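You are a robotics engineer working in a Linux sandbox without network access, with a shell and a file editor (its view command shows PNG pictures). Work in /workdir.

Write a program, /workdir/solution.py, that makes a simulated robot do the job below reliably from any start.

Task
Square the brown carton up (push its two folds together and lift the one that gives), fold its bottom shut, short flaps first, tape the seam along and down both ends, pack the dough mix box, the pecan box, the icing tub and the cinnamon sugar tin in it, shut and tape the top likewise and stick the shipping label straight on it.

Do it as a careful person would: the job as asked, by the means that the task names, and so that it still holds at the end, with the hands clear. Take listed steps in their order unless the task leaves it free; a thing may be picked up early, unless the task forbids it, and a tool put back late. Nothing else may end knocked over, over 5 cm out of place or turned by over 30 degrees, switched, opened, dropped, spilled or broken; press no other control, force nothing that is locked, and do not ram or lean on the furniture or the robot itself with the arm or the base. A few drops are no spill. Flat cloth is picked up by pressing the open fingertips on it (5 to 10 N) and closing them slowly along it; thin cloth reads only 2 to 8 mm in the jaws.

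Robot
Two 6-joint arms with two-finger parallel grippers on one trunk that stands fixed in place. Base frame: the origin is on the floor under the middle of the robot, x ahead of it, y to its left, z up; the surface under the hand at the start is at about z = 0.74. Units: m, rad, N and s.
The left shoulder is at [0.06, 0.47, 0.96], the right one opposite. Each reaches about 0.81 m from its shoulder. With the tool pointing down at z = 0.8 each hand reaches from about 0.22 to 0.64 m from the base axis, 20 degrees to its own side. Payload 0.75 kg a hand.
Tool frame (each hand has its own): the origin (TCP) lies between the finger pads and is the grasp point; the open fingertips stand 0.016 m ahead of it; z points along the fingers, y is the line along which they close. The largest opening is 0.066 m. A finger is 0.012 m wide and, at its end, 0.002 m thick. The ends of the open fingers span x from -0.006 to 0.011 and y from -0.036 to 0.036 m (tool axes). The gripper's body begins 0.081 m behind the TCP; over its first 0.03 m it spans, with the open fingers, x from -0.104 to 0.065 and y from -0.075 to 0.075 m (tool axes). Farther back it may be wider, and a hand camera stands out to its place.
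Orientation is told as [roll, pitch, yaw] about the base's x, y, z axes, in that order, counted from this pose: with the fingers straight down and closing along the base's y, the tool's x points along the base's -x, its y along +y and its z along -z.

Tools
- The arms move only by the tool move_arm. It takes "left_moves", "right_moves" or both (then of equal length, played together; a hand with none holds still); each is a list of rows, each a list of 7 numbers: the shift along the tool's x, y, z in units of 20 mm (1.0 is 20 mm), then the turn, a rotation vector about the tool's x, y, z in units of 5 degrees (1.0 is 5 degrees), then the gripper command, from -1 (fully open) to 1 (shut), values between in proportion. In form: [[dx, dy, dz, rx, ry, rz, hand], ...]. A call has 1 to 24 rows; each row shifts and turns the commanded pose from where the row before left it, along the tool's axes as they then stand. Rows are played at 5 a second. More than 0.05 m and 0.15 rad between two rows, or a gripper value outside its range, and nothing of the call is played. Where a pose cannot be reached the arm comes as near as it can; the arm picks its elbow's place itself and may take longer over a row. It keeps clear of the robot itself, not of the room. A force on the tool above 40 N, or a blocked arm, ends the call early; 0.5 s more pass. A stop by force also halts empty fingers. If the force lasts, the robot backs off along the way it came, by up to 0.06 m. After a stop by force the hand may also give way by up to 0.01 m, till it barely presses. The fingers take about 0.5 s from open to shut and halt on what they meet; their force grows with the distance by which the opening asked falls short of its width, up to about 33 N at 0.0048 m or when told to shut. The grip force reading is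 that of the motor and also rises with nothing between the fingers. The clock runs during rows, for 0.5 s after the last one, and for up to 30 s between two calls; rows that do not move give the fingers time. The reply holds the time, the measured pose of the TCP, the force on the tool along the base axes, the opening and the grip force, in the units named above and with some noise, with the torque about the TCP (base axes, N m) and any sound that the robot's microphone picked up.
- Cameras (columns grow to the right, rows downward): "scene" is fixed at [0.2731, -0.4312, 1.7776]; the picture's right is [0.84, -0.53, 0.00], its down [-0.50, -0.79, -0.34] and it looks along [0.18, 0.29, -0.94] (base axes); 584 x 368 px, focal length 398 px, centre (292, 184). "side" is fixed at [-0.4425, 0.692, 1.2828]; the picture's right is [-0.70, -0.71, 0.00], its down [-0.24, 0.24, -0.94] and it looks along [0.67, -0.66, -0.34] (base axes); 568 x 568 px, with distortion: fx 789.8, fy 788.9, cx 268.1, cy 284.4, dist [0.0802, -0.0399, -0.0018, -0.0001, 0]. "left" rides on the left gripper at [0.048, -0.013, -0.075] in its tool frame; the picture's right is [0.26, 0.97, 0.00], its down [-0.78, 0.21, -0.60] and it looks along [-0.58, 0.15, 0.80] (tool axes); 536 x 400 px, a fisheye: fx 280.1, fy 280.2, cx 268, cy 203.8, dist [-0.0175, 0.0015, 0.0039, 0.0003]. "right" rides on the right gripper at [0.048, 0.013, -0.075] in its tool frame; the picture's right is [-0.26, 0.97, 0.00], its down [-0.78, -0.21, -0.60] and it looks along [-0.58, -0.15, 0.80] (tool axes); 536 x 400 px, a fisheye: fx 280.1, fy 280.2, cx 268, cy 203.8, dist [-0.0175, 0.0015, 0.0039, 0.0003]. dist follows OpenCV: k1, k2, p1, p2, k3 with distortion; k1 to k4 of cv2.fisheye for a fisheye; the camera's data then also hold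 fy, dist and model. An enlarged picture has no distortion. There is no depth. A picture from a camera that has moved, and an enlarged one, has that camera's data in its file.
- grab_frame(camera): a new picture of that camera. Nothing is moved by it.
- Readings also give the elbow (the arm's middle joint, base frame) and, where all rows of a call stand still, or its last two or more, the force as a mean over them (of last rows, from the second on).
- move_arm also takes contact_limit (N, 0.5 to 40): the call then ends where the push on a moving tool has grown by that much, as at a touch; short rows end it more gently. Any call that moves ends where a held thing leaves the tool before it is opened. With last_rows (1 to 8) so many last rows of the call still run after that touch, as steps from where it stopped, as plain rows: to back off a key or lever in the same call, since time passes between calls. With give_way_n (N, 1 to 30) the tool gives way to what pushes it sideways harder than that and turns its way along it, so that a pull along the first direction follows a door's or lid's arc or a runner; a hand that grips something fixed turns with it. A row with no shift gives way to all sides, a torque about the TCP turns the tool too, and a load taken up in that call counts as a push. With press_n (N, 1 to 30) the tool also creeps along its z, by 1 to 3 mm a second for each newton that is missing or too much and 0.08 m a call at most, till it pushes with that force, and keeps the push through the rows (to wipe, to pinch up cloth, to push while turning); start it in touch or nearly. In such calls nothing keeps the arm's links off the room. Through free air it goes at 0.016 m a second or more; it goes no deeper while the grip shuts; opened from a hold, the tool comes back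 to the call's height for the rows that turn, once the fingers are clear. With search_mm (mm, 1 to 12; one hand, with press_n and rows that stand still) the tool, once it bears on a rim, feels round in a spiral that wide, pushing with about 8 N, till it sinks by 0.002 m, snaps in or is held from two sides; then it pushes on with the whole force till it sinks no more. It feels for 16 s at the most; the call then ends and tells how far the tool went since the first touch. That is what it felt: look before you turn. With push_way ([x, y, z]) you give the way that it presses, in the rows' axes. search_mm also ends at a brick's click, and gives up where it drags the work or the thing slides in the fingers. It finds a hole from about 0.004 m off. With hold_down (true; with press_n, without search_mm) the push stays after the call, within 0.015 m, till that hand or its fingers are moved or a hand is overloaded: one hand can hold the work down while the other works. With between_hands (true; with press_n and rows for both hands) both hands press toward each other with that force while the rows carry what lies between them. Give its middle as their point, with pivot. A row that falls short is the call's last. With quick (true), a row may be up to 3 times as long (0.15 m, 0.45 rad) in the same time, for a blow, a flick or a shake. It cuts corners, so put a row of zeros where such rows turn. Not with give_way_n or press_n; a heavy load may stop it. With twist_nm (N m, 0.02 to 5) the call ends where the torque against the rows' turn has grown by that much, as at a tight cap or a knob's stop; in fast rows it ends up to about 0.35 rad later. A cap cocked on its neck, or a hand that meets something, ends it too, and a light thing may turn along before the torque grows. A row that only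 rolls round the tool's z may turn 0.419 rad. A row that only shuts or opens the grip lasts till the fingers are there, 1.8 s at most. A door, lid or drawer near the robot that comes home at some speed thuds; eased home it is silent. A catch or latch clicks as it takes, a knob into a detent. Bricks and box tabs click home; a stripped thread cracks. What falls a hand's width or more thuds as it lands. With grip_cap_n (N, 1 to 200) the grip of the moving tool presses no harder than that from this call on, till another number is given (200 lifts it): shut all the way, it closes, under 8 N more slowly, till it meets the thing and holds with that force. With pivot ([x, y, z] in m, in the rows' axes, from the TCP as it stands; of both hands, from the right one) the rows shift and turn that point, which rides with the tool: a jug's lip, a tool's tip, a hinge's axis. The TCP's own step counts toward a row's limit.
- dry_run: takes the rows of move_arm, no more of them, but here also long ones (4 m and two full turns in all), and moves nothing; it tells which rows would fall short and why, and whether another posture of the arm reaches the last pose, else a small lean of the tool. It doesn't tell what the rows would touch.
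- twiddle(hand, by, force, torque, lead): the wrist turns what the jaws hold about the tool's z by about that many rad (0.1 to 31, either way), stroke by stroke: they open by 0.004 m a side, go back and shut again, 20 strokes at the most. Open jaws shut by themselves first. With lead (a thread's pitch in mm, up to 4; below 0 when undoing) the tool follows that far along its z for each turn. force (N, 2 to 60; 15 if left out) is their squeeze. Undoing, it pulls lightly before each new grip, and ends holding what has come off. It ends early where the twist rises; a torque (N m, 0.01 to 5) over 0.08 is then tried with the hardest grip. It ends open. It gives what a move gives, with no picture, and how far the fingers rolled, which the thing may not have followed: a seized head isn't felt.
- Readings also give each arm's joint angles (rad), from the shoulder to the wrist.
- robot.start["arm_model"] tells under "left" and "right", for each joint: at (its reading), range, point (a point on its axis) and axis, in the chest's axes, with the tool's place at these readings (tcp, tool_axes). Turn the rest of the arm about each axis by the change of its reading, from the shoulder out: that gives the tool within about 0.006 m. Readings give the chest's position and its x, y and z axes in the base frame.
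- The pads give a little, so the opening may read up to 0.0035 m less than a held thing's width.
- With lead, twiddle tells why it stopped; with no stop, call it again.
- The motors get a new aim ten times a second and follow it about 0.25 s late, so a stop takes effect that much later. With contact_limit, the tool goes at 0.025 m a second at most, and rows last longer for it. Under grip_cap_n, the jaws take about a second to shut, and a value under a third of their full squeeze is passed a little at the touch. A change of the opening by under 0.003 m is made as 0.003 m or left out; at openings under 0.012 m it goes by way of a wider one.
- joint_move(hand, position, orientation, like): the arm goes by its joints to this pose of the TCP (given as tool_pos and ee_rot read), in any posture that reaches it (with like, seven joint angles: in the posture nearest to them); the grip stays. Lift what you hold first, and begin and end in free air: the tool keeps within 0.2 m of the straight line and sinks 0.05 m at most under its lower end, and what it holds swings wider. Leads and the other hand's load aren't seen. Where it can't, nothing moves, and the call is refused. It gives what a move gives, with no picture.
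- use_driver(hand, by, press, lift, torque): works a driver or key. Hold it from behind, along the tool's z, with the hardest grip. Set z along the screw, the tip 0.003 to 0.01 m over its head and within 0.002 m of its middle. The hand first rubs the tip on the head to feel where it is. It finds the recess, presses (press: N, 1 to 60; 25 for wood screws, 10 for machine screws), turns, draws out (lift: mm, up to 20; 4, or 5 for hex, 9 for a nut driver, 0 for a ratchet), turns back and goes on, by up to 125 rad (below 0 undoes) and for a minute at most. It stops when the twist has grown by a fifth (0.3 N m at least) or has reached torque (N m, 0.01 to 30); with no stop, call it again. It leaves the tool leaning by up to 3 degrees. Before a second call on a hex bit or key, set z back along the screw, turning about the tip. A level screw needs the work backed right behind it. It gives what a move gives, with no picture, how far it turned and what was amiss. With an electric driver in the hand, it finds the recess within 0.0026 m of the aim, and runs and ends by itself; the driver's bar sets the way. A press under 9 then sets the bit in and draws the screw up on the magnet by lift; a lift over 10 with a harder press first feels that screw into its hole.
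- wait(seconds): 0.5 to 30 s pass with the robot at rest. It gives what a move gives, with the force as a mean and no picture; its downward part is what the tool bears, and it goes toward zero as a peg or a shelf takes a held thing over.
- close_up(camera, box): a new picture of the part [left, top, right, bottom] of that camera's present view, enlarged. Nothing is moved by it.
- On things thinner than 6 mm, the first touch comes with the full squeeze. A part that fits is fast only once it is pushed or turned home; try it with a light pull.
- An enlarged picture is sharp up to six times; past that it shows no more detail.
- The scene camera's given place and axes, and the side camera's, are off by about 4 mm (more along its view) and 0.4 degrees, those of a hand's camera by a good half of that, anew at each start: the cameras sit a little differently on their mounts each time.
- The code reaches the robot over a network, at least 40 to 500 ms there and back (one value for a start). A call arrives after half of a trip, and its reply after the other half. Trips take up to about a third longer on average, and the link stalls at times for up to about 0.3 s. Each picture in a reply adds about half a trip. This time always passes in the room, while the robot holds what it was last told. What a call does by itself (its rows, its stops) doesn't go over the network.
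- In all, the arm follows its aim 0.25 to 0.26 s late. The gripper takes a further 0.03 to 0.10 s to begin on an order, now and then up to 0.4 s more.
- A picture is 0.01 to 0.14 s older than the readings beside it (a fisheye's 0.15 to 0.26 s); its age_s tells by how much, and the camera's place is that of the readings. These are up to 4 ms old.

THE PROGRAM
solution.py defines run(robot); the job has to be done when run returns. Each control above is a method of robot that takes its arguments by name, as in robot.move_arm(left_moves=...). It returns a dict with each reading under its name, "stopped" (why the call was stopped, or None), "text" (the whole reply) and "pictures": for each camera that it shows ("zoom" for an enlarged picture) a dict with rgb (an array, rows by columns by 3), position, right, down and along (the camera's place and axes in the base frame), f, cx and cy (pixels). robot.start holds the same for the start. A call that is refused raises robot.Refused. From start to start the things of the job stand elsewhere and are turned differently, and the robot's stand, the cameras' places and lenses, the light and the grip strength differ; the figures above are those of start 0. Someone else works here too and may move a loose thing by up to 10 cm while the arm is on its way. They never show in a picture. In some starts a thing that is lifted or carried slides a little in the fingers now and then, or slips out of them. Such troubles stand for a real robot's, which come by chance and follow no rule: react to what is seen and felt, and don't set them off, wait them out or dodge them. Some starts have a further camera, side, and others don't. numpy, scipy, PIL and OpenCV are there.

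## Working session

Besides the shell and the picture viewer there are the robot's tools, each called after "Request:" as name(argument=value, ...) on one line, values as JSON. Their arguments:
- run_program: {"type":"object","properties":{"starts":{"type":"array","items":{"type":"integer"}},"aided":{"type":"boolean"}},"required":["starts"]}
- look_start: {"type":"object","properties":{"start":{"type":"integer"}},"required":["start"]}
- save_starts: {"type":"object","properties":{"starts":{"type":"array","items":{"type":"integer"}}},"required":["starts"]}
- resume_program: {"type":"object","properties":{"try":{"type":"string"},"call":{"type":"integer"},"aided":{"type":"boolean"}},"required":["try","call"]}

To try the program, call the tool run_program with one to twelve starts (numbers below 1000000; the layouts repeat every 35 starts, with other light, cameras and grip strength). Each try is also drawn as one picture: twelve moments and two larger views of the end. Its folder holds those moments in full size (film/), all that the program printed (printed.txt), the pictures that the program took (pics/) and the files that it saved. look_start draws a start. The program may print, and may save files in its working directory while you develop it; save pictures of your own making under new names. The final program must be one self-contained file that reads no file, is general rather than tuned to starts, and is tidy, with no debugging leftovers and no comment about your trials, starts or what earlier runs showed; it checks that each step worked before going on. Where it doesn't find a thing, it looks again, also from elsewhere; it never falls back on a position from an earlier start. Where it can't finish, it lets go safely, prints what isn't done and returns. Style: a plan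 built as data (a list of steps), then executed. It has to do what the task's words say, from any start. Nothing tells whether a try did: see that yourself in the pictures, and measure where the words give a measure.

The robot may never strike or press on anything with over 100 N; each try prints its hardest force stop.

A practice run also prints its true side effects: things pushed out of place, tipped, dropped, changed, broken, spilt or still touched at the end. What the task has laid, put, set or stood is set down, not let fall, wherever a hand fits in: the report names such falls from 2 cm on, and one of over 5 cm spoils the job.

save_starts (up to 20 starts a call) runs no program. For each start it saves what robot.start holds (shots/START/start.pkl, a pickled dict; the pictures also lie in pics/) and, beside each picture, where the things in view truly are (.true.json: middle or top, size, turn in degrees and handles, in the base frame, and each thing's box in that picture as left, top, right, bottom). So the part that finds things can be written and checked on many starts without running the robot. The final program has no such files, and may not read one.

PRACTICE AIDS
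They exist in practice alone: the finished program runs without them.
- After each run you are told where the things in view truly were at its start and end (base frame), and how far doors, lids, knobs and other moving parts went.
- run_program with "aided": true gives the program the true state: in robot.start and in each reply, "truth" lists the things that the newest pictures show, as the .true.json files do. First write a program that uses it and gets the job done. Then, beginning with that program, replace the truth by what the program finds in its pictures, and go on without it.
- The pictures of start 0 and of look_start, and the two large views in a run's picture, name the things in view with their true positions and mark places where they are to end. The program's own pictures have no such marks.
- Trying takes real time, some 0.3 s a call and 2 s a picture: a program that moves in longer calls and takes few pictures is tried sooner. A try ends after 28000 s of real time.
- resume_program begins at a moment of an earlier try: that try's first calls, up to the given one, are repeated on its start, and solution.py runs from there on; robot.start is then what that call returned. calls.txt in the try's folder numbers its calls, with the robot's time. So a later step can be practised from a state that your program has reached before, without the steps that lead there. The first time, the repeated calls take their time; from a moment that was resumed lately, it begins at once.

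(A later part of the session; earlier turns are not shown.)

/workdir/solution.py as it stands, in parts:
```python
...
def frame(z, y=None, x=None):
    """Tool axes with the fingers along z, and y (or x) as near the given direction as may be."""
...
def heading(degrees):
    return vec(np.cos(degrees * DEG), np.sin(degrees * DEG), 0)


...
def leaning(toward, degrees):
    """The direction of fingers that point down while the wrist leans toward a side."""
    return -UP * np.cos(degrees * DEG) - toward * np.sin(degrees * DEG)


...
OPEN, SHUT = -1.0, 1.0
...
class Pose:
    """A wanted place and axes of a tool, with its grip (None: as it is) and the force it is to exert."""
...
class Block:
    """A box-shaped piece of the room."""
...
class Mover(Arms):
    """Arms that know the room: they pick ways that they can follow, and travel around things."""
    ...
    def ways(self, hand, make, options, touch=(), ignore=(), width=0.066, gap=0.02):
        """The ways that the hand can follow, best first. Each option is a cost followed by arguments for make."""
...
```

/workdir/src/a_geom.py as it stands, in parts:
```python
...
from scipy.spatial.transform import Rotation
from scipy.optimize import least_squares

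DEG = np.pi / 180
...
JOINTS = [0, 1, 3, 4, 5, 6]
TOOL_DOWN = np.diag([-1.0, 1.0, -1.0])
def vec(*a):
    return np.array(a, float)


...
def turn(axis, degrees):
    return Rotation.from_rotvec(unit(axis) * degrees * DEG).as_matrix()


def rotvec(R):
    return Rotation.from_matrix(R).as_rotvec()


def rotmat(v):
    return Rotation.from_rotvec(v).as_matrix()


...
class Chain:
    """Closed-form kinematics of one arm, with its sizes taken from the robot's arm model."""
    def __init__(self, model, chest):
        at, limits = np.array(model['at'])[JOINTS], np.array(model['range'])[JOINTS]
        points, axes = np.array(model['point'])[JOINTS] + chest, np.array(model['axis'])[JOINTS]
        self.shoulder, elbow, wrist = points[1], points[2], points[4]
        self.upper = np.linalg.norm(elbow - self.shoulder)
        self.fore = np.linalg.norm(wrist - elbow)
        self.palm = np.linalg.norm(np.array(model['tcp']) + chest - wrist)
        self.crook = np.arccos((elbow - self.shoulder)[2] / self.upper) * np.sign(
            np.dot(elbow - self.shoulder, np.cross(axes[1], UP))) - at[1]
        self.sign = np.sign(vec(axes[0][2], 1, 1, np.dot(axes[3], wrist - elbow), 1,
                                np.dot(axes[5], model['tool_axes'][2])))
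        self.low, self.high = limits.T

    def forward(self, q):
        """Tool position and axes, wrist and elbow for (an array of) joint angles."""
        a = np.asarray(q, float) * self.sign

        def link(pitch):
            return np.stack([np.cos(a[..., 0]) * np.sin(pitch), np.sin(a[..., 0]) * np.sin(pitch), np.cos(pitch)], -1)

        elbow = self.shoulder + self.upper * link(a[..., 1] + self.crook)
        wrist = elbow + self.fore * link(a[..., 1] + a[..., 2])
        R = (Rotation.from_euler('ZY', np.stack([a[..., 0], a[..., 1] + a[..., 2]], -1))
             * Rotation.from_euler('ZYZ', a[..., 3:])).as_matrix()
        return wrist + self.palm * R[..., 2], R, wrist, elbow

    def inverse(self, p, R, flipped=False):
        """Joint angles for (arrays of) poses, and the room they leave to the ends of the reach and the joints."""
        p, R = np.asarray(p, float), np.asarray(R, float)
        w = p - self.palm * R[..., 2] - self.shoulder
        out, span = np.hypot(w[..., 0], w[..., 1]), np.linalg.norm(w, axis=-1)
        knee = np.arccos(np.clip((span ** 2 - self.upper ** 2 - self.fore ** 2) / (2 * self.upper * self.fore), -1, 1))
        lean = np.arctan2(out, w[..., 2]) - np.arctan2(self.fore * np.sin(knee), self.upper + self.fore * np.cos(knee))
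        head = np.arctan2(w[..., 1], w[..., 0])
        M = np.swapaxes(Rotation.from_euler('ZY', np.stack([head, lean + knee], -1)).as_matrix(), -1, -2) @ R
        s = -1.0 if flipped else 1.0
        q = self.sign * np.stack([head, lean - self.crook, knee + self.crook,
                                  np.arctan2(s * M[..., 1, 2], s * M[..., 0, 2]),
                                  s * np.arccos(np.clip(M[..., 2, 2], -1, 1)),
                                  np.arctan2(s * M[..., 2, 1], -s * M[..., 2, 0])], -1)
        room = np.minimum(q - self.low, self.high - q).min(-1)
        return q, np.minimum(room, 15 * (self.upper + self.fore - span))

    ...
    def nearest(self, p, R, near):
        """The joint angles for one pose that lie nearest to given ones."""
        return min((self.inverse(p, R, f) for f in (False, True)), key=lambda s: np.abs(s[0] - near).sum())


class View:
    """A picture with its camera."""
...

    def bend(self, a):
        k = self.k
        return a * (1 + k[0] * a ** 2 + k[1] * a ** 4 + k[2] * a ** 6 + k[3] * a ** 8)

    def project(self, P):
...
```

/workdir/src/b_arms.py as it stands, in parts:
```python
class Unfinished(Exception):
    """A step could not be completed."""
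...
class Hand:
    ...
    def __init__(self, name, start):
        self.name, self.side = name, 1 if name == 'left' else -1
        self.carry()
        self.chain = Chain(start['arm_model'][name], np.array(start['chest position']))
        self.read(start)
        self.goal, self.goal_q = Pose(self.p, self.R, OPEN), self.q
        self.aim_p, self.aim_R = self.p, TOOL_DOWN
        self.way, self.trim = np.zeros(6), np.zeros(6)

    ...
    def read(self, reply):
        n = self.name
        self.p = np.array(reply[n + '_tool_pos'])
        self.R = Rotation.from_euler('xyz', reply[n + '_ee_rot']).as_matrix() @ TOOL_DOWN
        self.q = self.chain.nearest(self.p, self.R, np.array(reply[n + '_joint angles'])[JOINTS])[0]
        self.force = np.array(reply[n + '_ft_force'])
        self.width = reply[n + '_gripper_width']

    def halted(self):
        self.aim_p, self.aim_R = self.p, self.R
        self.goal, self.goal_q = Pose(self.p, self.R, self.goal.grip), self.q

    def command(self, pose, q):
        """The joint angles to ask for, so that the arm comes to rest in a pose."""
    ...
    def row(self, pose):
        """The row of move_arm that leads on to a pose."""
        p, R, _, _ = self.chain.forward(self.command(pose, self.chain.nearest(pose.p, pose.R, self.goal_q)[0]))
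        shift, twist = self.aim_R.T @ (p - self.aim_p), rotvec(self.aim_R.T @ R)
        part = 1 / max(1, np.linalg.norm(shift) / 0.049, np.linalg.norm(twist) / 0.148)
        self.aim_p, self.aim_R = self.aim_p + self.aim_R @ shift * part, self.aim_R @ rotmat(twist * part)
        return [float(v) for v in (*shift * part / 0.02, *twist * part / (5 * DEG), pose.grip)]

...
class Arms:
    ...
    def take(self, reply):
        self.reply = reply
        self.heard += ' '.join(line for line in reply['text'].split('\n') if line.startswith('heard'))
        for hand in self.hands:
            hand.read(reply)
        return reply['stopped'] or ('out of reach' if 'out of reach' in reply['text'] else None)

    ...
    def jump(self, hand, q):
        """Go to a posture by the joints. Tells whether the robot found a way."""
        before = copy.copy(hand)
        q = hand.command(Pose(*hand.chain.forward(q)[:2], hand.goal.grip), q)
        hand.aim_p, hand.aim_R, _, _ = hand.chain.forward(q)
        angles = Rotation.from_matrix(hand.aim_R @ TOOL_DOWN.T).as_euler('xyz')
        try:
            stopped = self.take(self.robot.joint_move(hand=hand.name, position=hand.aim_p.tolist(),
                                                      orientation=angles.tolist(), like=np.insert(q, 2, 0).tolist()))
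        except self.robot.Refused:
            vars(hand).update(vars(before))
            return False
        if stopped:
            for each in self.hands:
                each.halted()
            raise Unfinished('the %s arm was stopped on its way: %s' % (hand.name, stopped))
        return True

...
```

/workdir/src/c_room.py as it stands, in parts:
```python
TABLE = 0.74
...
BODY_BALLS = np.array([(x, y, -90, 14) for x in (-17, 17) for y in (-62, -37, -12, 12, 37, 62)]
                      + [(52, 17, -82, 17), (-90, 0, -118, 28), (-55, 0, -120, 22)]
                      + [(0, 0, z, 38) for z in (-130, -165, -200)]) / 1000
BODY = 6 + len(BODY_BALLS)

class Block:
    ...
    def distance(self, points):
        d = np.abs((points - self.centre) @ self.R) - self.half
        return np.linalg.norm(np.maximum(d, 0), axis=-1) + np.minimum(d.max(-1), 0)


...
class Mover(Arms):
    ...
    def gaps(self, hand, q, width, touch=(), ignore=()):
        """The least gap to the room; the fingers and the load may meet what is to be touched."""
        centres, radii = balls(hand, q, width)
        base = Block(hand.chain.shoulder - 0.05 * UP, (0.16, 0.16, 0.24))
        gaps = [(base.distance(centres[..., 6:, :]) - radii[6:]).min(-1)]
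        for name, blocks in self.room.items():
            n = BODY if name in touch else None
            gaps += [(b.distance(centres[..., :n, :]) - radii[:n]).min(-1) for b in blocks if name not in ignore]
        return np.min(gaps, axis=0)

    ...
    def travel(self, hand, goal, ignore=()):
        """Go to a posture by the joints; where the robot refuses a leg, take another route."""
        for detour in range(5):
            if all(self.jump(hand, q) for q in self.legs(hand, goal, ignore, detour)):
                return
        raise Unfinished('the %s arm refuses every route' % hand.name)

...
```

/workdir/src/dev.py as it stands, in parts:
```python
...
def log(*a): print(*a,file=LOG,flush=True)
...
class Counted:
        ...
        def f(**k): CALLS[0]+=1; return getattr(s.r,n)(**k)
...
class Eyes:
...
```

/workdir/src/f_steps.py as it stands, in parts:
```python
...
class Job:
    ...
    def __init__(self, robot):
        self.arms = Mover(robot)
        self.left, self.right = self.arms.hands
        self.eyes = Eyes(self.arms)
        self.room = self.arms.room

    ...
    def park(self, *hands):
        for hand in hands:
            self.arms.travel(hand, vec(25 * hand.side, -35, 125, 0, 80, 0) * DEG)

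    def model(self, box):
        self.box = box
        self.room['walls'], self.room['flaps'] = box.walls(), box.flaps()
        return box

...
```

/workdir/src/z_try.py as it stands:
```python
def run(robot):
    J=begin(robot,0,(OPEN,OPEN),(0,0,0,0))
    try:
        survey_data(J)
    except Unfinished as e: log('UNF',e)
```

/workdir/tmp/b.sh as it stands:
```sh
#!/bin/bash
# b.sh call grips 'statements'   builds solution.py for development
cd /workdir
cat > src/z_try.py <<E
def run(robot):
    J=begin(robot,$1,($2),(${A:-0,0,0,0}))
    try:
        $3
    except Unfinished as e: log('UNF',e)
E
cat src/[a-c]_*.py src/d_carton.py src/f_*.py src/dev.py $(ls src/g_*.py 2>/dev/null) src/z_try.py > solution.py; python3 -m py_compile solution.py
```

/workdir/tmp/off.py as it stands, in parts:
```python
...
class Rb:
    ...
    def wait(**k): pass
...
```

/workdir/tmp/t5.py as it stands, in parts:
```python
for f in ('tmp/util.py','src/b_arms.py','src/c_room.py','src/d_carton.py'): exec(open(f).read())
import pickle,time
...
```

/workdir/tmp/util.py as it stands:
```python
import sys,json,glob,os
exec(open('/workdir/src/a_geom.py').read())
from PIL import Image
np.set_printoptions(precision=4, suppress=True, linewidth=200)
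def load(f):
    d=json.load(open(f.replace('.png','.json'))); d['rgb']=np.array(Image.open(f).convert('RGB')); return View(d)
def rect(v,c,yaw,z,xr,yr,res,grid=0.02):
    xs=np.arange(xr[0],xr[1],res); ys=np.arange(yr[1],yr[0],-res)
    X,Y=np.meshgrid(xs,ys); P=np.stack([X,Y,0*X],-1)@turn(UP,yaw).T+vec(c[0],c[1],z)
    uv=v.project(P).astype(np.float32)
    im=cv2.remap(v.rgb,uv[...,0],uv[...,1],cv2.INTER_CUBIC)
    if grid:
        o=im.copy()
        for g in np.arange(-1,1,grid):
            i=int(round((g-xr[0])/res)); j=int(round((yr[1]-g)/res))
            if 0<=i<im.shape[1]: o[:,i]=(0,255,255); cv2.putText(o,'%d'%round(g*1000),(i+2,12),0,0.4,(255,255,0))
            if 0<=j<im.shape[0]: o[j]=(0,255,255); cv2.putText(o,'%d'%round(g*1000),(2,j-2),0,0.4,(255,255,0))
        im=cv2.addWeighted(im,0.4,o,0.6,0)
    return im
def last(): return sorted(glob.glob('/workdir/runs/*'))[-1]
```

View /workdir/tmp/a.png

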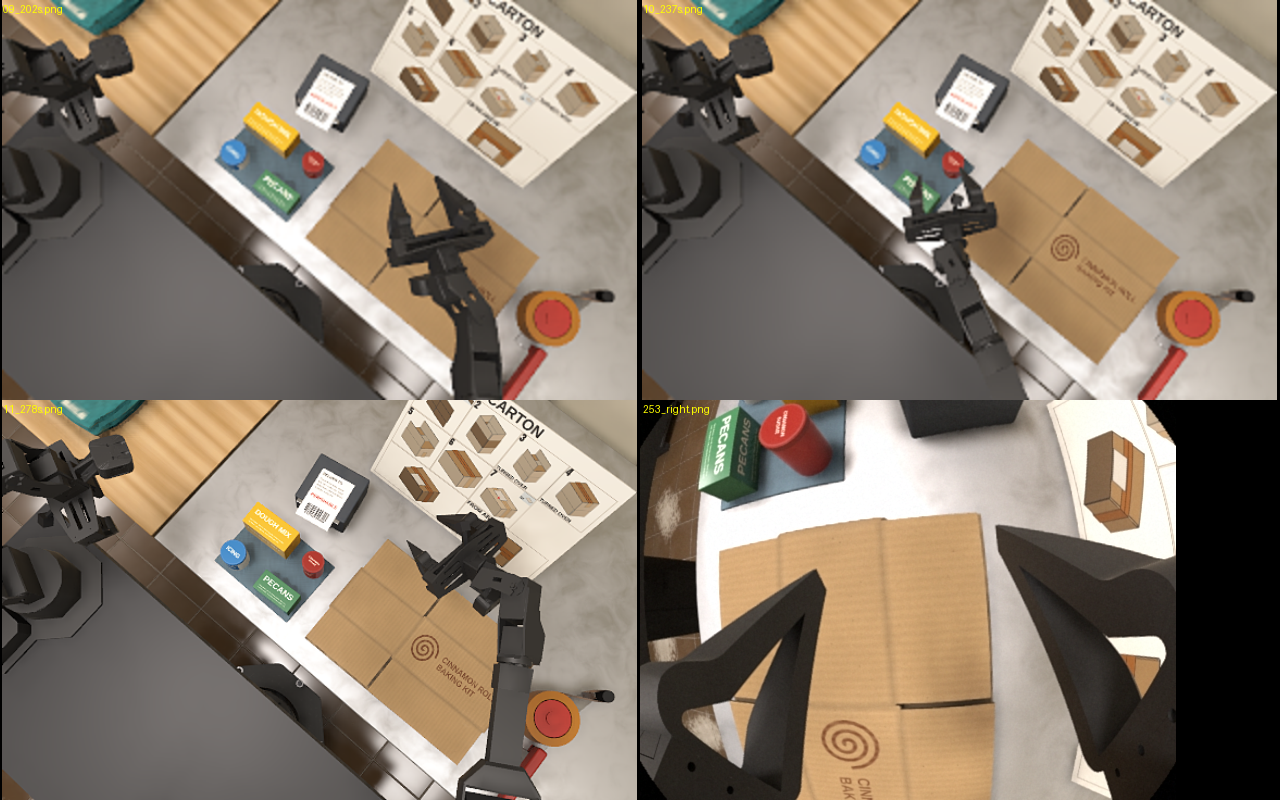

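```bash
cd /workdir && python3 - <<'E'
p='src/c_room.py'; s=open(p).read()
s=s.replace('''        gaps = [(base.distance(centres[..., 6:, :]) - radii[6:]).min(-1)]
''','''        bracket = np.linalg.norm(centres[..., :6, :] - centres[..., BRACKET:BRACKET + 1, :], axis=-1).min(-1)
        gaps = [(base.distance(centres[..., 6:, :]) - radii[6:]).min(-1), 2 * (bracket - 0.066)]
''').replace("BODY = 6 + len(BODY_BALLS)","BRACKET, BODY = 6 + 13, 6 + len(BODY_BALLS)")
open(p,'w').write(s)
E
cat > tmp/ba.py <<'E'
exec(open('/workdir/tmp/util.py').read())
import pickle,time
def loadcal(run):
    D=pickle.load(open(run+'/cal.pkl','rb')); S=[]
    for n,v,r in D['shots']:
        V=View.__new__(View); vars(V).update(v); S.append((n,V,r))
    return S,D['start']
def feats(V,name,fingers):
    res=0.001; xs=np.arange(0.15,1.05,res); ys=np.arange(-0.7,0.6,res); X,Y=np.meshgrid(xs,ys); P=np.stack([X,Y,0*X+0.76],-1)
    uv=V.project(P).astype(np.float32); g=cv2.cvtColor(V.rgb,cv2.COLOR_RGB2GRAY)
    ok=np.ones(g.shape,np.uint8) if fingers is None else (~fingers).astype(np.uint8)
    im=cv2.remap(g,uv[...,0],uv[...,1],cv2.INTER_CUBIC); m=cv2.remap(cv2.erode(ok,np.ones((9,9),np.uint8),borderValue=0),uv[...,0],uv[...,1],cv2.INTER_NEAREST)
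    m&=(np.linalg.norm(P-V.p,axis=-1)<2.4*(V.p[2]-0.76))
    sift=cv2.SIFT_create(contrastThreshold=0.02,enable_precise_upscale=True); k=sift.detect(im,m)
    k=list({(round(x.pt[0],1),round(x.pt[1],1)):x for x in k if x.size<14}.values())
    for x in k: x.angle=0
    k,d=sift.compute(im,k); Pw=np.array([(xs[0]+x.pt[0]*res,ys[0]+x.pt[1]*res,0.76) for x in k])
    r=(Pw-V.p)@V.R; d=np.sqrt(d/d.sum(1,keepdims=True))
    return Pw,r/np.linalg.norm(r,axis=1,keepdims=True),d
def matches(S):
    F=[]; M=[]
    fing={n:np.percentile([cv2.cvtColor(V.rgb,cv2.COLOR_RGB2GRAY) for m,V,_ in S if m==n],80,axis=0)<85 for n in ('left','right')}
    for n,V,r in S: F.append(feats(V,n,fing.get(n)))
    for i,j in itertools.combinations(range(len(S)),2):
        if S[i][0]==S[j][0]=='scene': continue
        d=2-2*F[i][2]@F[j][2].T; d[np.linalg.norm(F[i][0][:,None,:2]-F[j][0][None,:,:2],axis=-1)>0.15]=4
        b=d.argmin(1); two=np.partition(d,1,axis=1)[:,:2]
        ok=(two[:,0]<0.5*two[:,1])&(two[:,0]<0.12)&(d.argmin(0)[b]==np.arange(len(b)))
        for a in np.flatnonzero(ok): M.append((i,j,*F[i][1][a],*F[j][1][b[a]],a,b[a]))
    return np.array(M),F
def epi(P,R,M):
    i,j=M[:,0].astype(int),M[:,1].astype(int); a=np.einsum('nij,nj->ni',R[i],M[:,2:5]); b=np.einsum('nij,nj->ni',R[j],M[:,5:8]); t=P[j]-P[i]
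    na,nb=np.cross(t,a),np.cross(t,b)
    return (na*b).sum(1)/np.sqrt((na**2).sum(1)+(nb**2).sum(1)+1e-12)
if __name__=='__main__':
    for run in sys.argv[1:]:
        t=time.time(); S,st=loadcal(run); M,F=matches(S); pickle.dump(M,open(run+'/M.pkl','wb'))
        print(run,len(M),[len(f[0]) for f in F][:8],np.bincount(M[:,:2].astype(int).ravel()),time.time()-t)
E
python3 tmp/ba.py runs/089_start24 runs/089_start16
```

```text
runs/089_start24 43367 [2472, 401, 493, 487, 1496, 1175, 906, 696] [ 966 1807 2349 1855 2233  943 1534 1334 1280 3053 3088 2029 1343 2838 2039 2142 2216 1505 1224 2277 1697 1233  893 2090 1653 2924 2371 1636 1699  573 3292 2146 2078 2011 2008  411 1559 1308  766
 1304 2418  665 1623 1661 2593 3341 2158  568] 36.90774917602539
runs/089_start16 40400 [5202, 124, 119, 205, 1106, 822, 798, 510] [2090 1090 1114  299 2737  625  735  526 1235 2831 2329 2696  708 1522  893 2526 2083 1439  561 1889 1888 1056  845 1635  388 2410 2590 1032 2369  964 1267 2374 1831 2195 2515 2168 1826 1936 2349
 2115 2258  685 1685 2426 2882 1178 2218 1787] 32.21242904663086
```

```bash
cd /workdir && cat > tmp/ba2.py <<'E'
exec(open('/workdir/tmp/ba.py').read().split("if __name__")[0])
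import scipy.sparse as sp
def jac(P,R,M,idx,n):
    # numeric jacobian wrt 6-dof of each end
    i,j=M[:,0].astype(int),M[:,1].astype(int); a=np.einsum('nij,nj->ni',R[i],M[:,2:5]); b=np.einsum('nij,nj->ni',R[j],M[:,5:8]); t=P[j]-P[i]
    def e(a,b,t):
        na,nb=np.cross(t,a),np.cross(t,b); return (na*b).sum(1)/np.sqrt((na**2).sum(1)+(nb**2).sum(1)+1e-12)
    r=e(a,b,t); h=1e-6; I=np.eye(3)*h
    dt=np.stack([(e(a,b,t+d)-r)/h for d in I],1); da=np.stack([(e(a+np.cross(d,a),b,t)-r)/h for d in I],1); db=np.stack([(e(a,b+np.cross(d,b),t)-r)/h for d in I],1)
    cols=np.hstack([idx[i][:,None]*6+np.arange(6),idx[j][:,None]*6+np.arange(6)])
    return r,sp.csr_matrix((np.hstack([-dt,da,dt,db]).ravel(),(np.repeat(np.arange(len(r)),12),cols.ravel())),shape=(len(r),6*n))
def free(S,M):
    idx=np.maximum(np.arange(len(S))-3,0); n=idx.max()+1; x=np.zeros((n,6)); P0=np.array([V.p for _,V,_ in S]); R0=np.array([V.R for _,V,_ in S])
    sd=np.tile(vec(.012,.012,.012,.05,.05,.05),(n,1)); sd[0]=.004,.004,.004,.005,.005,.005
    for s in (0.05,0.03,0.02,0.01,0.005,0.003,0.002,0.002,0.002,0.002,0.002):
        P,R=P0+x[idx,:3],rotmat(x[idx,3:])@R0; r,Jm=jac(P,R,M,idx,n); w=1/(s*s+r*r)*s*s/(s*s+r*r)*0.2
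        H=(Jm.T@sp.diags(w)@Jm).toarray()+np.diag(1/sd.ravel()**2); d=np.linalg.solve(H,-Jm.T@(w*r)-(x/sd**2).ravel()).reshape(-1,6)
        x[:,:3]+=d[:,:3]; x[:,3:]=rotvec(rotmat(d[:,3:])@rotmat(x[:,3:]))
    print('median res px',np.median(np.abs(r))*280,'inl',(np.abs(r)<0.004).mean())
    return P0+x[idx,:3],rotmat(x[idx,3:])@R0,x
if __name__=='__main__':
  for run in sys.argv[1:]:
    S,st=loadcal(run); M=pickle.load(open(run+'/M.pkl','rb')); P,R,x=free(S,M); pickle.dump((P,R),open(run+'/free.pkl','wb'))
    print('scene',np.round(x[0,:3]*1000,1),np.round(x[0,3:]/DEG,2))
    for (n,V,r),p,Rc in list(zip(S,P,R))[4::3]:
        D=Rc@V.R.T; tip=p+D@(r['p']-V.p)
        print(n[0],np.round(r['q']/DEG).astype(int),'tcp',np.round((tip-r['p'])*1000,1),'rot tool',np.round(rotvec(D)@r['R']/DEG,1))
E
python3 tmp/ba2.py runs/089_start24 runs/089_start16
```

```text
median res px 0.11199972846553218 inl 0.9154656766665898
scene [ 0.5 -4.9  1.9] [-0.01 -0.03 -0.3 ]
l [  47   50   37 -165  -59  -43] tcp [ 4.8 -2.1  4.2] rot tool [-1.4  1.1  0.7]
l [ 30  48  51   2  92 -81] tcp [ 4.4 -3.1  3.3] rot tool [ 0.1 -2.7  1.9]
l [ 65   5 125  76 -28  94] tcp [10.6  3.7  1.3] rot tool [ 0.4 -1.7 -0.2]
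l [ 67  40  65 129 -67 104] tcp [ 6.3  2.5 -2.6] rot tool [ 1.1 -2.5  1.1]
l [ 55  13  93 148 -60  59] tcp [ 4.2 -0.4 -0.5] rot tool [-0.8 -2.3  0.7]
l [ 54  26 106 119  23 -14] tcp [13.3  0.2  5.7] rot tool [ 1.  -1.  -0.2]
l [  59   32   73  146 -100  132] tcp [ 2.3  1.9 -1.1] rot tool [ 2.1 -1.9  2.5]
l [  69   24   93  -65   19 -131] tcp [8.9 0.5 1.7] rot tool [-0.4 -1.  -0.3]
r [ 65  12 112 -63  69 -36] tcp [-2.7 12.9  1.1] rot tool [ 3.9 -0.7 -3. ]
r [ 46   4 104 156 -46  30] tcp [-6.5 -8.7 -1.2] rot tool [-2.  -0.5 -4.1]
r [ 74  17 126  98 -71 142] tcp [-4.4  4.8  7.6] rot tool [ 1.6  2.9 -2.6]
r [  25   28   86 -116  -51 -109] tcp [-15.7   0.   -8. ] rot tool [ 3.2 -0.8 -3.9]
r [ 54  39  68 154 -49   6] tcp [-5.5 -6.7  1.8] rot tool [-1.7 -1.1 -4. ]
r [ 26  -8 152 144  40  -8] tcp [-10.8   1.2 -11.4] rot tool [ 2.7 -1.  -3.9]
r [  41   23   78 -168  -88  146] tcp [-7.1 -6.3 -0.1] rot tool [ 1.   3.1 -2.7]
median res px 0.1320336578768241 inl 0.9164851485148515
scene [5.2 2.4 0.7] [-0.15 -0.44  0.44]
l [  47   50   37 -164  -59  -43] tcp [-11.6   6.7  -5.9] rot tool [-0.9 -3.   1.4]
l [ 30  48  51   2  92 -81] tcp [ 7.7 -0.7 -2.3] rot tool [-2.9  1.8  0.6]
l [ 65   5 125  76 -28  94] tcp [-3.8  1.4  8.3] rot tool [2.  1.8 1.8]
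l [ 67  40  65 129 -67 104] tcp [-6.5  5.7  7.2] rot tool [1.5 2.6 0.9]
l [ 55  13  93 148 -60  59] tcp [-5.   8.4  3.8] rot tool [2.9 0.6 1.3]
l [ 54  26 106 119  23 -13] tcp [-6.8  4.9 -8.6] rot tool [-1.7 -1.7  2. ]
l [  59   32   74  146 -100  132] tcp [-5.7  5.5  9.5] rot tool [ 0.   3.4 -0.2]
l [  69   24   93  -63   19 -132] tcp [-17.1  -9.2   4.9] rot tool [-2.3  2.9  2.1]
r [ 65  13 112 -63  69 -36] tcp [ 5.5  5.1 -4.4] rot tool [ 0.3 -1.7  2.2]
r [ 46   3 104 156 -46  30] tcp [ 1.2 -4.  -4.8] rot tool [-0.7 -2.1  2.7]
r [ 74  17 126  98 -71 141] tcp [ 6.3 -6.4  3.6] rot tool [-1.8  1.1  2.1]
r [  25   28   86 -116  -51 -109] tcp [-2.1  4.6 -0. ] rot tool [1.7 0.8 3. ]
r [ 54  39  67 154 -49   6] tcp [ 1.6 -4.4 -6.7] rot tool [ 0.4 -2.3  2.7]
r [ 26  -9 152 144  39  -8] tcp [ 6.7 -3.  -5.6] rot tool [-0.1 -2.1  2.8]
r [  42   23   78 -168  -89  146] tcp [-1.7 -2.1  0.9] rot tool [-1.8  1.8  2.6]
```

```bash
cd /workdir && cat > tmp/ba3.py <<'E'
exec(open('/workdir/tmp/ba2.py').read().split("if __name__")[0])
def grav(ch,q):
    # torque of unit masses at: mid upper arm, mid forearm, hand (axis), hand (bracket offset)
    def h(q):
        p,R,w,e=ch.forward(q); return np.stack([e[...,2],w[...,2],R[...,2,2],R[...,2,0]],-1)
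    H=h(q+1e-5*np.eye(7,6,-1)); return (H[1:]-H[0])/1e-5
MASS=vec(1.3,1.0,0.07,-0.008)*9.8
def fit(runs,feat,nshared,verbose=True):
    data=[]
    for run in runs:
        S,st=loadcal(run); P,R=pickle.load(open(run+'/free.pkl','rb'))
        for name in ('left','right'):
            ch=Chain(st['arm_model'][name],np.array(st['chest position'])); I=[k for k,s in enumerate(S) if s[0]==name]
            q=np.array([S[k][2]['q'] for k in I]); V,r=S[I[0]][1:]
            tau=np.array([grav(ch,x)@MASS for x in q])
            data.append(dict(ch=ch,q=q,P=P[I],R=R[I],mp=(V.p-r['p'])@r['R'],mR=r['R'].T@V.R,tau=tau,way=np.array([S[k][2]['way'] for k in I]),lag=np.array([S[k][2]['goal']-S[k][2]['q'] for k in I])))
    def res(x,split=False):
        out=[]; pri=[]; sh=x[:nshared]; k=nshared
        for m in range(len(runs)):
            g=x[k:k+7]; k+=7
            for d in data[2*m:2*m+2]:
                n=12+feat.own; o=x[k:k+n]; k+=n
                p,Rt,_,_=d['ch'].forward(d['q']+o[:6]+feat(d,sh,o[12:])); p=p+Rt@(d['mp']+o[6:9]); Rc=Rt@rotmat(o[9:12])@d['mR']
                c=vec(0.45,0,0.76); Pw=c+(1+g[6])*(d['P']-c)@rotmat(g[3:6]).T+g[:3]; Rw=rotmat(g[3:6])@d['R']
                out.append(np.hstack([(Pw-p)*1000,rotvec(Rw@np.swapaxes(Rc,1,2))/DEG*4])); pri+=list(o[6:9]/0.002)+list(o[9:12]/0.004)+list(o[:6]/0.05)+list(o[12:]/0.05)
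        return out if split else np.r_[np.vstack(out).ravel(),pri,sh/0.1]
    N=nshared+len(runs)*(7+2*(12+feat.own)); s=least_squares(res,np.zeros(N),loss='soft_l1',x_scale=0.01)
    out=res(s.x,True); print(feat.__name__,'rms mm/deg',[ (np.round(np.sqrt((o[:,:3]**2).mean()),2),np.round(np.sqrt((o[:,3:]**2).mean())/4,2)) for o in out].__repr__().replace('np.float64',''),'shared',np.round(s.x[:nshared]/DEG,2))
    k=nshared
    if verbose:
      for m in range(len(runs)):
        print('  gauge',np.round(s.x[k:k+3]*1000,1),np.round(s.x[k+3:k+6]/DEG,2),round(s.x[k+6],4)); k+=7
        for _ in range(2):
            o=s.x[k:k+12+feat.own]; k+=12+feat.own; print('   off',np.round(o[:6]/DEG,2),'mount',np.round(o[6:9]*1000,1),np.round(o[9:12]/DEG,2),np.round(o[12:]/DEG,2))
    return s.x,data,out
def plain(d,sh,o): return 0
plain.own=0
def comp(d,sh,o): return d['tau']*sh[:6]
comp.own=0
def back(d,sh,o): return d['tau']*sh[:6]+np.tanh(d['tau']/0.03)*sh[6:12]+d['way']*sh[12:18]
back.own=0
def harm(d,sh,o): return d['tau']*sh[:6]+np.sin(d['q'])*o[:6]+np.cos(d['q'])*o[6:12]
harm.own=12
def gain(d,sh,o): return d['tau']*sh[:6]+d['q']*o[:6]
gain.own=6
if __name__=='__main__':
    runs=sys.argv[1:]; fit(runs,plain,0); fit(runs,comp,6,0); fit(runs,back,18); fit(runs,gain,6,0); fit(runs,harm,6,0)
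E
python3 tmp/ba3.py runs/089_start24 runs/089_start16
```

```text
Traceback (most recent call last):
  File "/workdir/tmp/ba3.py", line 1, in <module>
    exec(open('/workdir/tmp/ba2.py').read().split("if __name__")[0])
    ~~~~^^^^^^^^^^^^^^^^^^^^^^^^^^^^^^^^^^^^^^^^^^^^^^^^^^^^^^^^^^^^
  File "<string>", line 1
    exec(open('/workdir/tmp/ba.py').read().split("
                                                 ^
SyntaxError: unterminated string literal (detected at line 1)
```

```bash
cd /workdir && sed -i '1s/.*/from ba import */' tmp/ba2.py && sed -i '1s/.*/from ba2 import */' tmp/ba3.py && python3 tmp/ba3.py runs/089_start24 runs/089_start16
```

```text
plain rms mm/deg [((0.36), (0.07)), ((0.35), (0.06)), ((0.37), (0.08)), ((0.37), (0.07))] shared []
  gauge [0.4 1.7 0.4] [-0.47 -0.3   0.59] -0.0006
   off [-1.05 -0.31 -0.14  2.55 -0.14 -2.33] mount [ 0.9 -0.2  2.1] [-0.   -0.24  0.01] []
   off [ 1.24 -0.19  0.07 -2.89 -1.97 -1.86] mount [-2.4 -0.1 -0.1] [ 0.03  0.   -0.01] []
  gauge [ 0.1 -2.2  1.5] [ 0.36 -0.15 -0.37] -0.0064
   off [ 1.02  0.37 -0.17 -2.35 -2.81  0.23] mount [ 0.5  1.2 -4.3] [ 0.07  0.16 -0.01] []
   off [-0.43  0.03  0.1   0.75 -1.87  2.38] mount [-1.1  0.3  2.9] [0.06 0.02 0.01] []
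comp rms mm/deg [((0.36), (0.07)), ((0.35), (0.06)), ((0.38), (0.08)), ((0.37), (0.07))] shared [ 0.   -0.   -0.01 -0.01  0.   -0.33]
back rms mm/deg [((0.36), (0.07)), ((0.35), (0.06)), ((0.38), (0.08)), ((0.36), (0.07))] shared [ 0.   -0.01 -0.01 -0.13  0.   -0.07 -0.    0.07  0.06  0.03 -0.   -0.02 -0.    0.    0.01 -0.01  0.01  0.01]
  gauge [0.3 1.7 0.4] [-0.47 -0.29  0.59] -0.0005
   off [-1.04 -0.29 -0.11  2.56 -0.14 -2.34] mount [ 0.9 -0.2  2.1] [-0.   -0.24  0.01] []
   off [ 1.24 -0.17  0.1  -2.88 -1.97 -1.87] mount [-2.3 -0.1 -0.1] [ 0.04  0.   -0.01] []
  gauge [-0.  -2.2  1.5] [ 0.36 -0.14 -0.37] -0.0062
   off [ 1.02  0.39 -0.14 -2.35 -2.81  0.23] mount [ 0.5  1.2 -4.4] [ 0.07  0.16 -0.01] []
   off [-0.43  0.05  0.13  0.75 -1.88  2.37] mount [-1.1  0.3  2.8] [0.07 0.02 0.01] []
gain rms mm/deg [((0.33), (0.07)), ((0.32), (0.06)), ((0.35), (0.08)), ((0.35), (0.07))] shared [ 0.   -0.02 -0.01 -0.02 -0.01 -0.66]
harm rms mm/deg [((0.32), (0.07)), ((0.3), (0.06)), ((0.34), (0.07)), ((0.35), (0.07))] shared [ 0.    0.02 -0.09 -0.03  0.05 -0.42]
```

```bash
cd /workdir
cat > tmp/pick_survey.py <<'E'
import pickle,os
os.chdir('/workdir/tmp'); exec(open('../solution.py').read())
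class Rb: start=pickle.load(open('../shots/24/start.pkl','rb'))
A=Mover(Rb); h=A.left; ch=h.chain
q=vec(50,10,90,40,50,30)*DEG
print(A.left.chain.forward(q)[0],A.right.chain.forward(q)[0],A.left.chain.sign,A.right.chain.sign)
A.room['stuff']=[Block((0.45,0,0.79),(0.7,1.6,0.12)),Block((0.8,0,0.95),(0.36,1.6,0.6))]
rng=np.random.default_rng(0); M=frame(vec(-0.58,0.15,0.8),x=vec(1,0,0)); mp=vec(0.048,-0.013,-0.075); C=[]
while len(C)<500:
    tgt=vec(rng.uniform(0.42,0.55),rng.uniform(-0.15,0.15),0.75); d=leaning(heading(rng.uniform(0,360)),rng.uniform(0,42))
    R=frame(d,x=heading(rng.uniform(0,360)))@M.T; p=tgt-d*rng.uniform(0.27,0.38)-R@mp
    for w in A.ways(h,lambda:[Pose(p,R,OPEN)],[(0,)],gap=0.03):
        q=np.round(w.q[0]/DEG/5)*5*DEG
        if A.gaps(h,q,0.066)>0.025 and 0.3<abs(q[4])<1.55 and abs(q[3])<2.6 and abs(q[5])<2.75: C.append(q)
def cam(q,x):
    p,R,_,_=ch.forward(q+x[:6]); p=p+R@(mp+x[6:9]); R=R@rotmat(x[9:12]); c=vec(0.45,0,0.76); G=rotmat(x[15:18])
    return c+(1+x[18])*G@(p-c)+x[12:15],G@R
def J(q):
    p0,R0=cam(q,np.zeros(19)); return np.array([np.r_[(p-p0)/0.0006,rotvec(R@R0.T)/0.002]/1e-6 for p,R in (cam(q,1e-6*e) for e in np.eye(19))]).T
Js=[J(q) for q in C]; I=[j.T@j for j in Js]
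prior=np.diag(1/np.r_[vec(1.2,.4,.3,2.5,2.5,2.5)*DEG,[.0025]*3,[.004]*3,[.003]*3,[.006]*3,.004]**2)
def T(q):
    p0=ch.forward(q)[0]; return np.array([(ch.forward(q+1e-6*e[:6])[0]-p0)/1e-6 for e in np.eye(19)]).T
G=np.mean([T(q).T@T(q) for q in C[:60]],0)
cost=lambda S:np.sqrt(np.trace(G@np.linalg.inv(prior+sum(I[k] for k in S))))*1000
for n in (5,6,8):
    S=list(range(n))
    for it in range(4):
        for m in range(n): S[m]=min(range(len(C)),key=lambda k:cost(S[:m]+[k]+S[m+1:]))
    S=min(itertools.permutations(S),key=lambda S:np.abs(np.diff([vec(0,-.5,2,0,1.4,0)]+[C[k] for k in S],axis=0)).max(1).sum())
    print(n,cost(S),[tuple(int(round(v)) for v in C[k]/DEG) for k in S])
E
tmp/b.sh 0 'OPEN,OPEN' 'pass'; python3 tmp/pick_survey.py
```

```text
[0.314  0.0143 1.0553] [ 0.3139 -0.0144  1.0554] [-1.  1.  1. -1.  1. -1.] [1. 1. 1. 1. 1. 1.]
5 2.415746657549617 [(10, 15, 115, 95, 55, 55), (85, 45, 60, 115, -70, 40), (25, 35, 70, 0, 80, -100), (75, 0, 125, -60, 65, -25), (10, 15, 115, -85, -55, -125)]
6 2.3751870374220454 [(75, 0, 125, -60, 65, -25), (25, 35, 70, 0, 80, -100), (85, 45, 60, -65, 70, -140), (10, 15, 115, -85, -55, -125), (10, 15, 115, 95, 55, 55), (85, 45, 60, 115, -70, 40)]
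8 2.325967366217524 [(70, 0, 125, -95, 35, -90), (15, 25, 90, -130, -50, -50), (25, 35, 70, 0, 80, -100), (10, 5, 135, 100, 55, -5), (10, 15, 115, 95, 55, 55), (70, 55, 35, -25, 65, 155), (85, 45, 60, 115, -70, 40), (75, 0, 125, 120, -65, 155)]
```

```bash
cd /workdir && python3 - <<'E'
p='src/a_geom.py'; s=open(p).read()
s=s.replace('''        self.low, self.high = limits.T
''','''        self.low, self.high = limits.T
        self.offset = np.zeros(6)

    def shifted(self, offset):
        """The same arm with joints that truly stand so far from their readings."""
        chain = copy.copy(self)
        chain.offset = offset
        return chain
''')
s=s.replace("a = np.asarray(q, float) * self.sign","a = (q + self.offset) * self.sign")
s=s.replace("np.arctan2(s * M[..., 2, 1], -s * M[..., 2, 0])], -1)","np.arctan2(s * M[..., 2, 1], -s * M[..., 2, 0])], -1) - self.offset")
s=s.replace('''    def bend(self, a):''','''    def placed(self, p, R):
        view = copy.copy(self)
        view.p, view.R = p, R
        return view

    def bend(self, a):''')
open(p,'w').write(s)
p='src/b_arms.py'; s=open(p).read()
s=s.replace("self.chain = Chain(start","self.nominal = self.chain = Chain(start")
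s=s.replace('''        self.p = np.array(reply[n + '_tool_pos'])
        self.R = Rotation.from_euler('xyz', reply[n + '_ee_rot']).as_matrix() @ TOOL_DOWN
        self.q = self.chain.nearest(self.p, self.R, np.array(reply[n + '_joint angles'])[JOINTS])[0]
''','''        R = Rotation.from_euler('xyz', reply[n + '_ee_rot']).as_matrix() @ TOOL_DOWN
        self.q = self.nominal.nearest(reply[n + '_tool_pos'], R, np.array(reply[n + '_joint angles'])[JOINTS])[0]
        self.p, self.R = self.chain.forward(self.q)[:2]
''')
s=s.replace("        self.aim_p, self.aim_R = self.p, self.R\n","        self.aim_p, self.aim_R = self.nominal.forward(self.q)[:2]\n")
s=s.replace("p, R, _, _ = self.chain.forward(self.command(","p, R, _, _ = self.nominal.forward(self.command(")
s=s.replace("hand.aim_p, hand.aim_R, _, _ = hand.chain.forward(q)","hand.aim_p, hand.aim_R, _, _ = hand.nominal.forward(q)")
open(p,'w').write(s)
E
cat > src/e1_lens.py <<'E'


SURVEY = np.array([(75, 0, 125, -60, 65, -25), (25, 35, 70, 0, 80, -100), (15, 25, 90, -130, -50, -50),
                   (85, 45, 60, 115, -70, 40), (10, 15, 115, 95, 55, 55), (70, 55, 35, -25, 65, 155)]) * DEG
ARM_SPREAD = np.r_[vec(1.2, 0.3, 0.2, 2.5, 2.5, 2.5) * DEG, [0.002] * 3, [0.003] * 3]
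SCENE_SPREAD = np.r_[[0.004] * 3, [0.005] * 3]


def landmarks(view):
    """Marks in a picture that is laid flat on the table: their places there, their rays in the camera, their looks."""
    origin, pitch = vec(0.15, -0.7, TABLE + 0.02), 0.001
    grid = origin + pitch * np.stack(np.meshgrid(np.arange(900), np.arange(1300), 0), -1)[:, :, 0]
    uv = view.project(grid).astype(np.float32)
    grey = cv2.cvtColor(view.rgb, cv2.COLOR_RGB2GRAY)
    lit = cv2.erode(cv2.dilate((grey > 70).astype(np.uint8), np.ones((7, 7))), np.ones((13, 13)), borderValue=0)
    usable = cv2.remap(lit, uv, None, cv2.INTER_NEAREST)
    usable &= np.linalg.norm(grid - view.p, axis=-1) < 2.4 * (view.p[2] - origin[2])
    flat, sift = cv2.remap(grey, uv, None, cv2.INTER_CUBIC), cv2.SIFT_create(1500, 3, 0.02, enable_precise_upscale=True)
    marks = [cv2.KeyPoint(*k.pt, k.size, 0, k.response, k.octave)
             for k in {k.pt: k for k in sift.detect(flat, usable) if k.size < 14}.values()]
    if len(marks) < 3:
        return None
    marks, looks = sift.compute(flat, marks)
    places = origin + pitch * np.array([(*k.pt, 0) for k in marks])
    rays = (places - view.p) @ view.R
    return places, rays / np.linalg.norm(rays, axis=1, keepdims=True), np.sqrt(looks / looks.sum(1, keepdims=True))


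def alike(a, b):
    """The numbers of the landmarks that two pictures share."""
    unlike = 2 - 2 * a[2] @ b[2].T
    unlike[cdist(a[0], b[0]) > 0.15] = 4
    best, two = unlike.argmin(1), np.partition(unlike, 1, axis=1)[:, :2]
    sure = np.flatnonzero((two[:, 0] < np.minimum(0.5 * two[:, 1], 0.12)) & (unlike.argmin(0)[best] == np.arange(len(best))))
    return sure, best[sure]


class Cameras:
    """Pictures with the true places of their cameras."""

    def __init__(self, arms):
        self.arms, self.robot = arms, arms.robot
        self.hands = {hand.name: hand for hand in arms.hands}
        self.errors = {'scene': np.zeros(6), 'left': np.zeros(12), 'right': np.zeros(12)}
        self.scene = View(self.robot.start['pictures']['scene'])

    def true(self, camera, view, q, error):
        """A view put where it truly was; a hand's error holds six joint offsets and then its camera's shift and turn."""
        if camera == 'scene':
            return view.placed(view.p + error[:3], rotmat(error[3:]) @ view.R)
        chain = self.hands[camera].nominal
        p, R, _, _ = chain.forward(np.array([q, q + error[:6]]))
        return view.placed(p[1] + R[1] @ ((view.p - p[0]) @ R[0] + error[6:9]), R[1] @ rotmat(error[9:]) @ R[0].T @ view.R)

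    def shoot(self, camera, point=None, radius=None):
        """A picture as it is told, with the posture that it was taken in; the scene's can be enlarged round a point."""
        if camera != 'scene':
            self.arms.take(self.robot.wait(seconds=0.5))
            return camera, View(self.robot.grab_frame(camera=camera)['pictures'][camera]), self.hands[camera].q
        if point is None:
            return camera, View(self.robot.grab_frame(camera=camera)['pictures'][camera]), None
        size = vec(*self.scene.rgb.shape[1::-1])
        half = np.minimum(radius * self.scene.f / np.linalg.norm(point - self.scene.p), size / 2)
        middle = np.clip(self.scene.project(point), half, size - half)
        box = [float(v) for v in (*(middle - half), *(middle + half))]
        return camera, View(self.robot.close_up(camera=camera, box=box)['pictures']['zoom']), None

    def look(self, camera, point=None, radius=None):
        return self.true(*self.shoot(camera, point, radius), self.errors[camera])

    def calibrate(self, shots):
        """Find the errors of joints and cameras that make the rays to each landmark meet. Tells whether they do."""
        marks = [landmarks(view) for _, view, _ in shots]
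        links = []
        for i, j in itertools.combinations([k for k, found in enumerate(marks) if found], 2):
            a, b = alike(marks[i], marks[j])
            if shots[j][0] != 'scene':
                links += [(i, j, *marks[i][1][m], *marks[j][1][n]) for m, n in list(zip(a, b))[::1 + len(a) // 80]]
        if len(links) < 200:
            return False
        links = np.array(links)
        i, j = links[:, :2].T.astype(int)
        spread = np.r_[SCENE_SPREAD, ARM_SPREAD, ARM_SPREAD]

        def errors(x):
            return dict(zip(self.errors, np.split(x * spread, (6, 18))))

        def misses(x):
            error = errors(x)
            views = [self.true(*shot, error[shot[0]]) for shot in shots]
            p, R = np.array([view.p for view in views]), np.array([view.R for view in views])
            a, b = np.einsum('nij,nj->ni', R[i], links[:, 2:5]), np.einsum('nij,nj->ni', R[j], links[:, 5:])
            na, nb = np.cross(p[j] - p[i], a), np.cross(p[j] - p[i], b)
            return (na * b).sum(1) / np.sqrt((na ** 2 + nb ** 2).sum(1) + 1e-12)

        x = np.zeros(len(spread))
        for scale in (0.05, 0.03, 0.02, 0.01, 0.005, 0.003, 0.002, 0.002, 0.002, 0.002):
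            miss = misses(x)
            slopes = np.array([(misses(x + 1e-4 * e) - miss) / 1e-4 for e in np.eye(len(x))])
            weighted = slopes * (scale / (scale ** 2 + miss ** 2)) ** 2
            x -= np.linalg.solve(weighted @ slopes.T + np.eye(len(x)), weighted @ miss + x)
        self.errors = errors(x)
        for name, hand in self.hands.items():
            hand.chain = hand.nominal.shifted(self.errors[name][:6])
            hand.read(self.arms.reply)
            hand.goal = Pose(*hand.chain.forward(hand.goal_q)[:2], hand.goal.grip)
        met = np.abs(misses(x)) < 0.004
        log('calib',len(links),met.mean(),np.median(np.abs(misses(x)))*280)
        return met.mean() > 0.6
E
sed -i 's/^from scipy.optimize import least_squares/from scipy.spatial.distance import cdist/' src/a_geom.py; sed -i 's/^from PIL import Image/from PIL import Image\nfrom scipy.optimize import least_squares/' tmp/util.py
sed -i 's#src/d_carton.py src/f_\*.py#src/d_carton.py src/e*.py src/f_*.py#' tmp/b.sh
rm src/g_cal.py
python3 - <<'E'
p='src/f_steps.py'; s=open(p).read()
s=s.replace("        self.eyes = Eyes(self.arms)\n","        self.cameras = Cameras(self.arms)\n        self.eyes = Eyes(self.arms)\n")
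s=s.replace("vec(25 * hand.side, -35, 125, 0, 80, 0)","vec(0, -35, 125, 0, 80, 0)")
s=s.replace('''    def model(self, box):''','''    def calibrate(self):
        """Look at the table from several postures, to learn how far hands and cameras are from their readings."""
        arms, cameras = self.arms, self.cameras
        self.room['things'] = [Block((0.45, 0, 0.79), (0.7, 1.6, 0.12))]
        self.room['leaflet'] = [Block((0.8, 0, 0.95), (0.36, 1.6, 0.6))]
        self.park(self.left, self.right)
        shots = [cameras.shoot('scene', vec(x, y, TABLE), 0.2) for x, y in ((0.43, -0.3), (0.43, 0.12), (0.75, -0.1))]
        for hand in arms.hands:
            for q in SURVEY:
                arms.travel(hand, q)
                shots.append(cameras.shoot(hand.name))
            self.park(hand)
        self.shots = shots
        if not cameras.calibrate(shots):
            raise Unfinished('the pictures do not agree with each other')

    def model(self, box):''')
open(p,'w').write(s)
p='src/dev.py'; s=open(p).read()
s+='''
import pickle
def dump(name,**k):
    def plain(o):
        if isinstance(o,View): return dict(vars(o),VIEW=1)
        if isinstance(o,(list,tuple)): return [plain(x) for x in o]
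        if isinstance(o,dict): return {a:plain(b) for a,b in o.items()}
        return o
    pickle.dump(plain(k),open(name+'.pkl','wb'))
def showcal(J):
    for n,e in J.cameras.errors.items(): log(n,np.round(e[:-6]/DEG,2),np.round(e[-6:-3]*1000,1),np.round(e[-3:]/DEG,2))
    dump('cal',errors=J.cameras.errors,shots=J.shots)
'''
open(p,'w').write(s)
E
tmp/b.sh 0 'OPEN,OPEN' 'J.calibrate(); showcal(J)'
```

```text
(no output)
```

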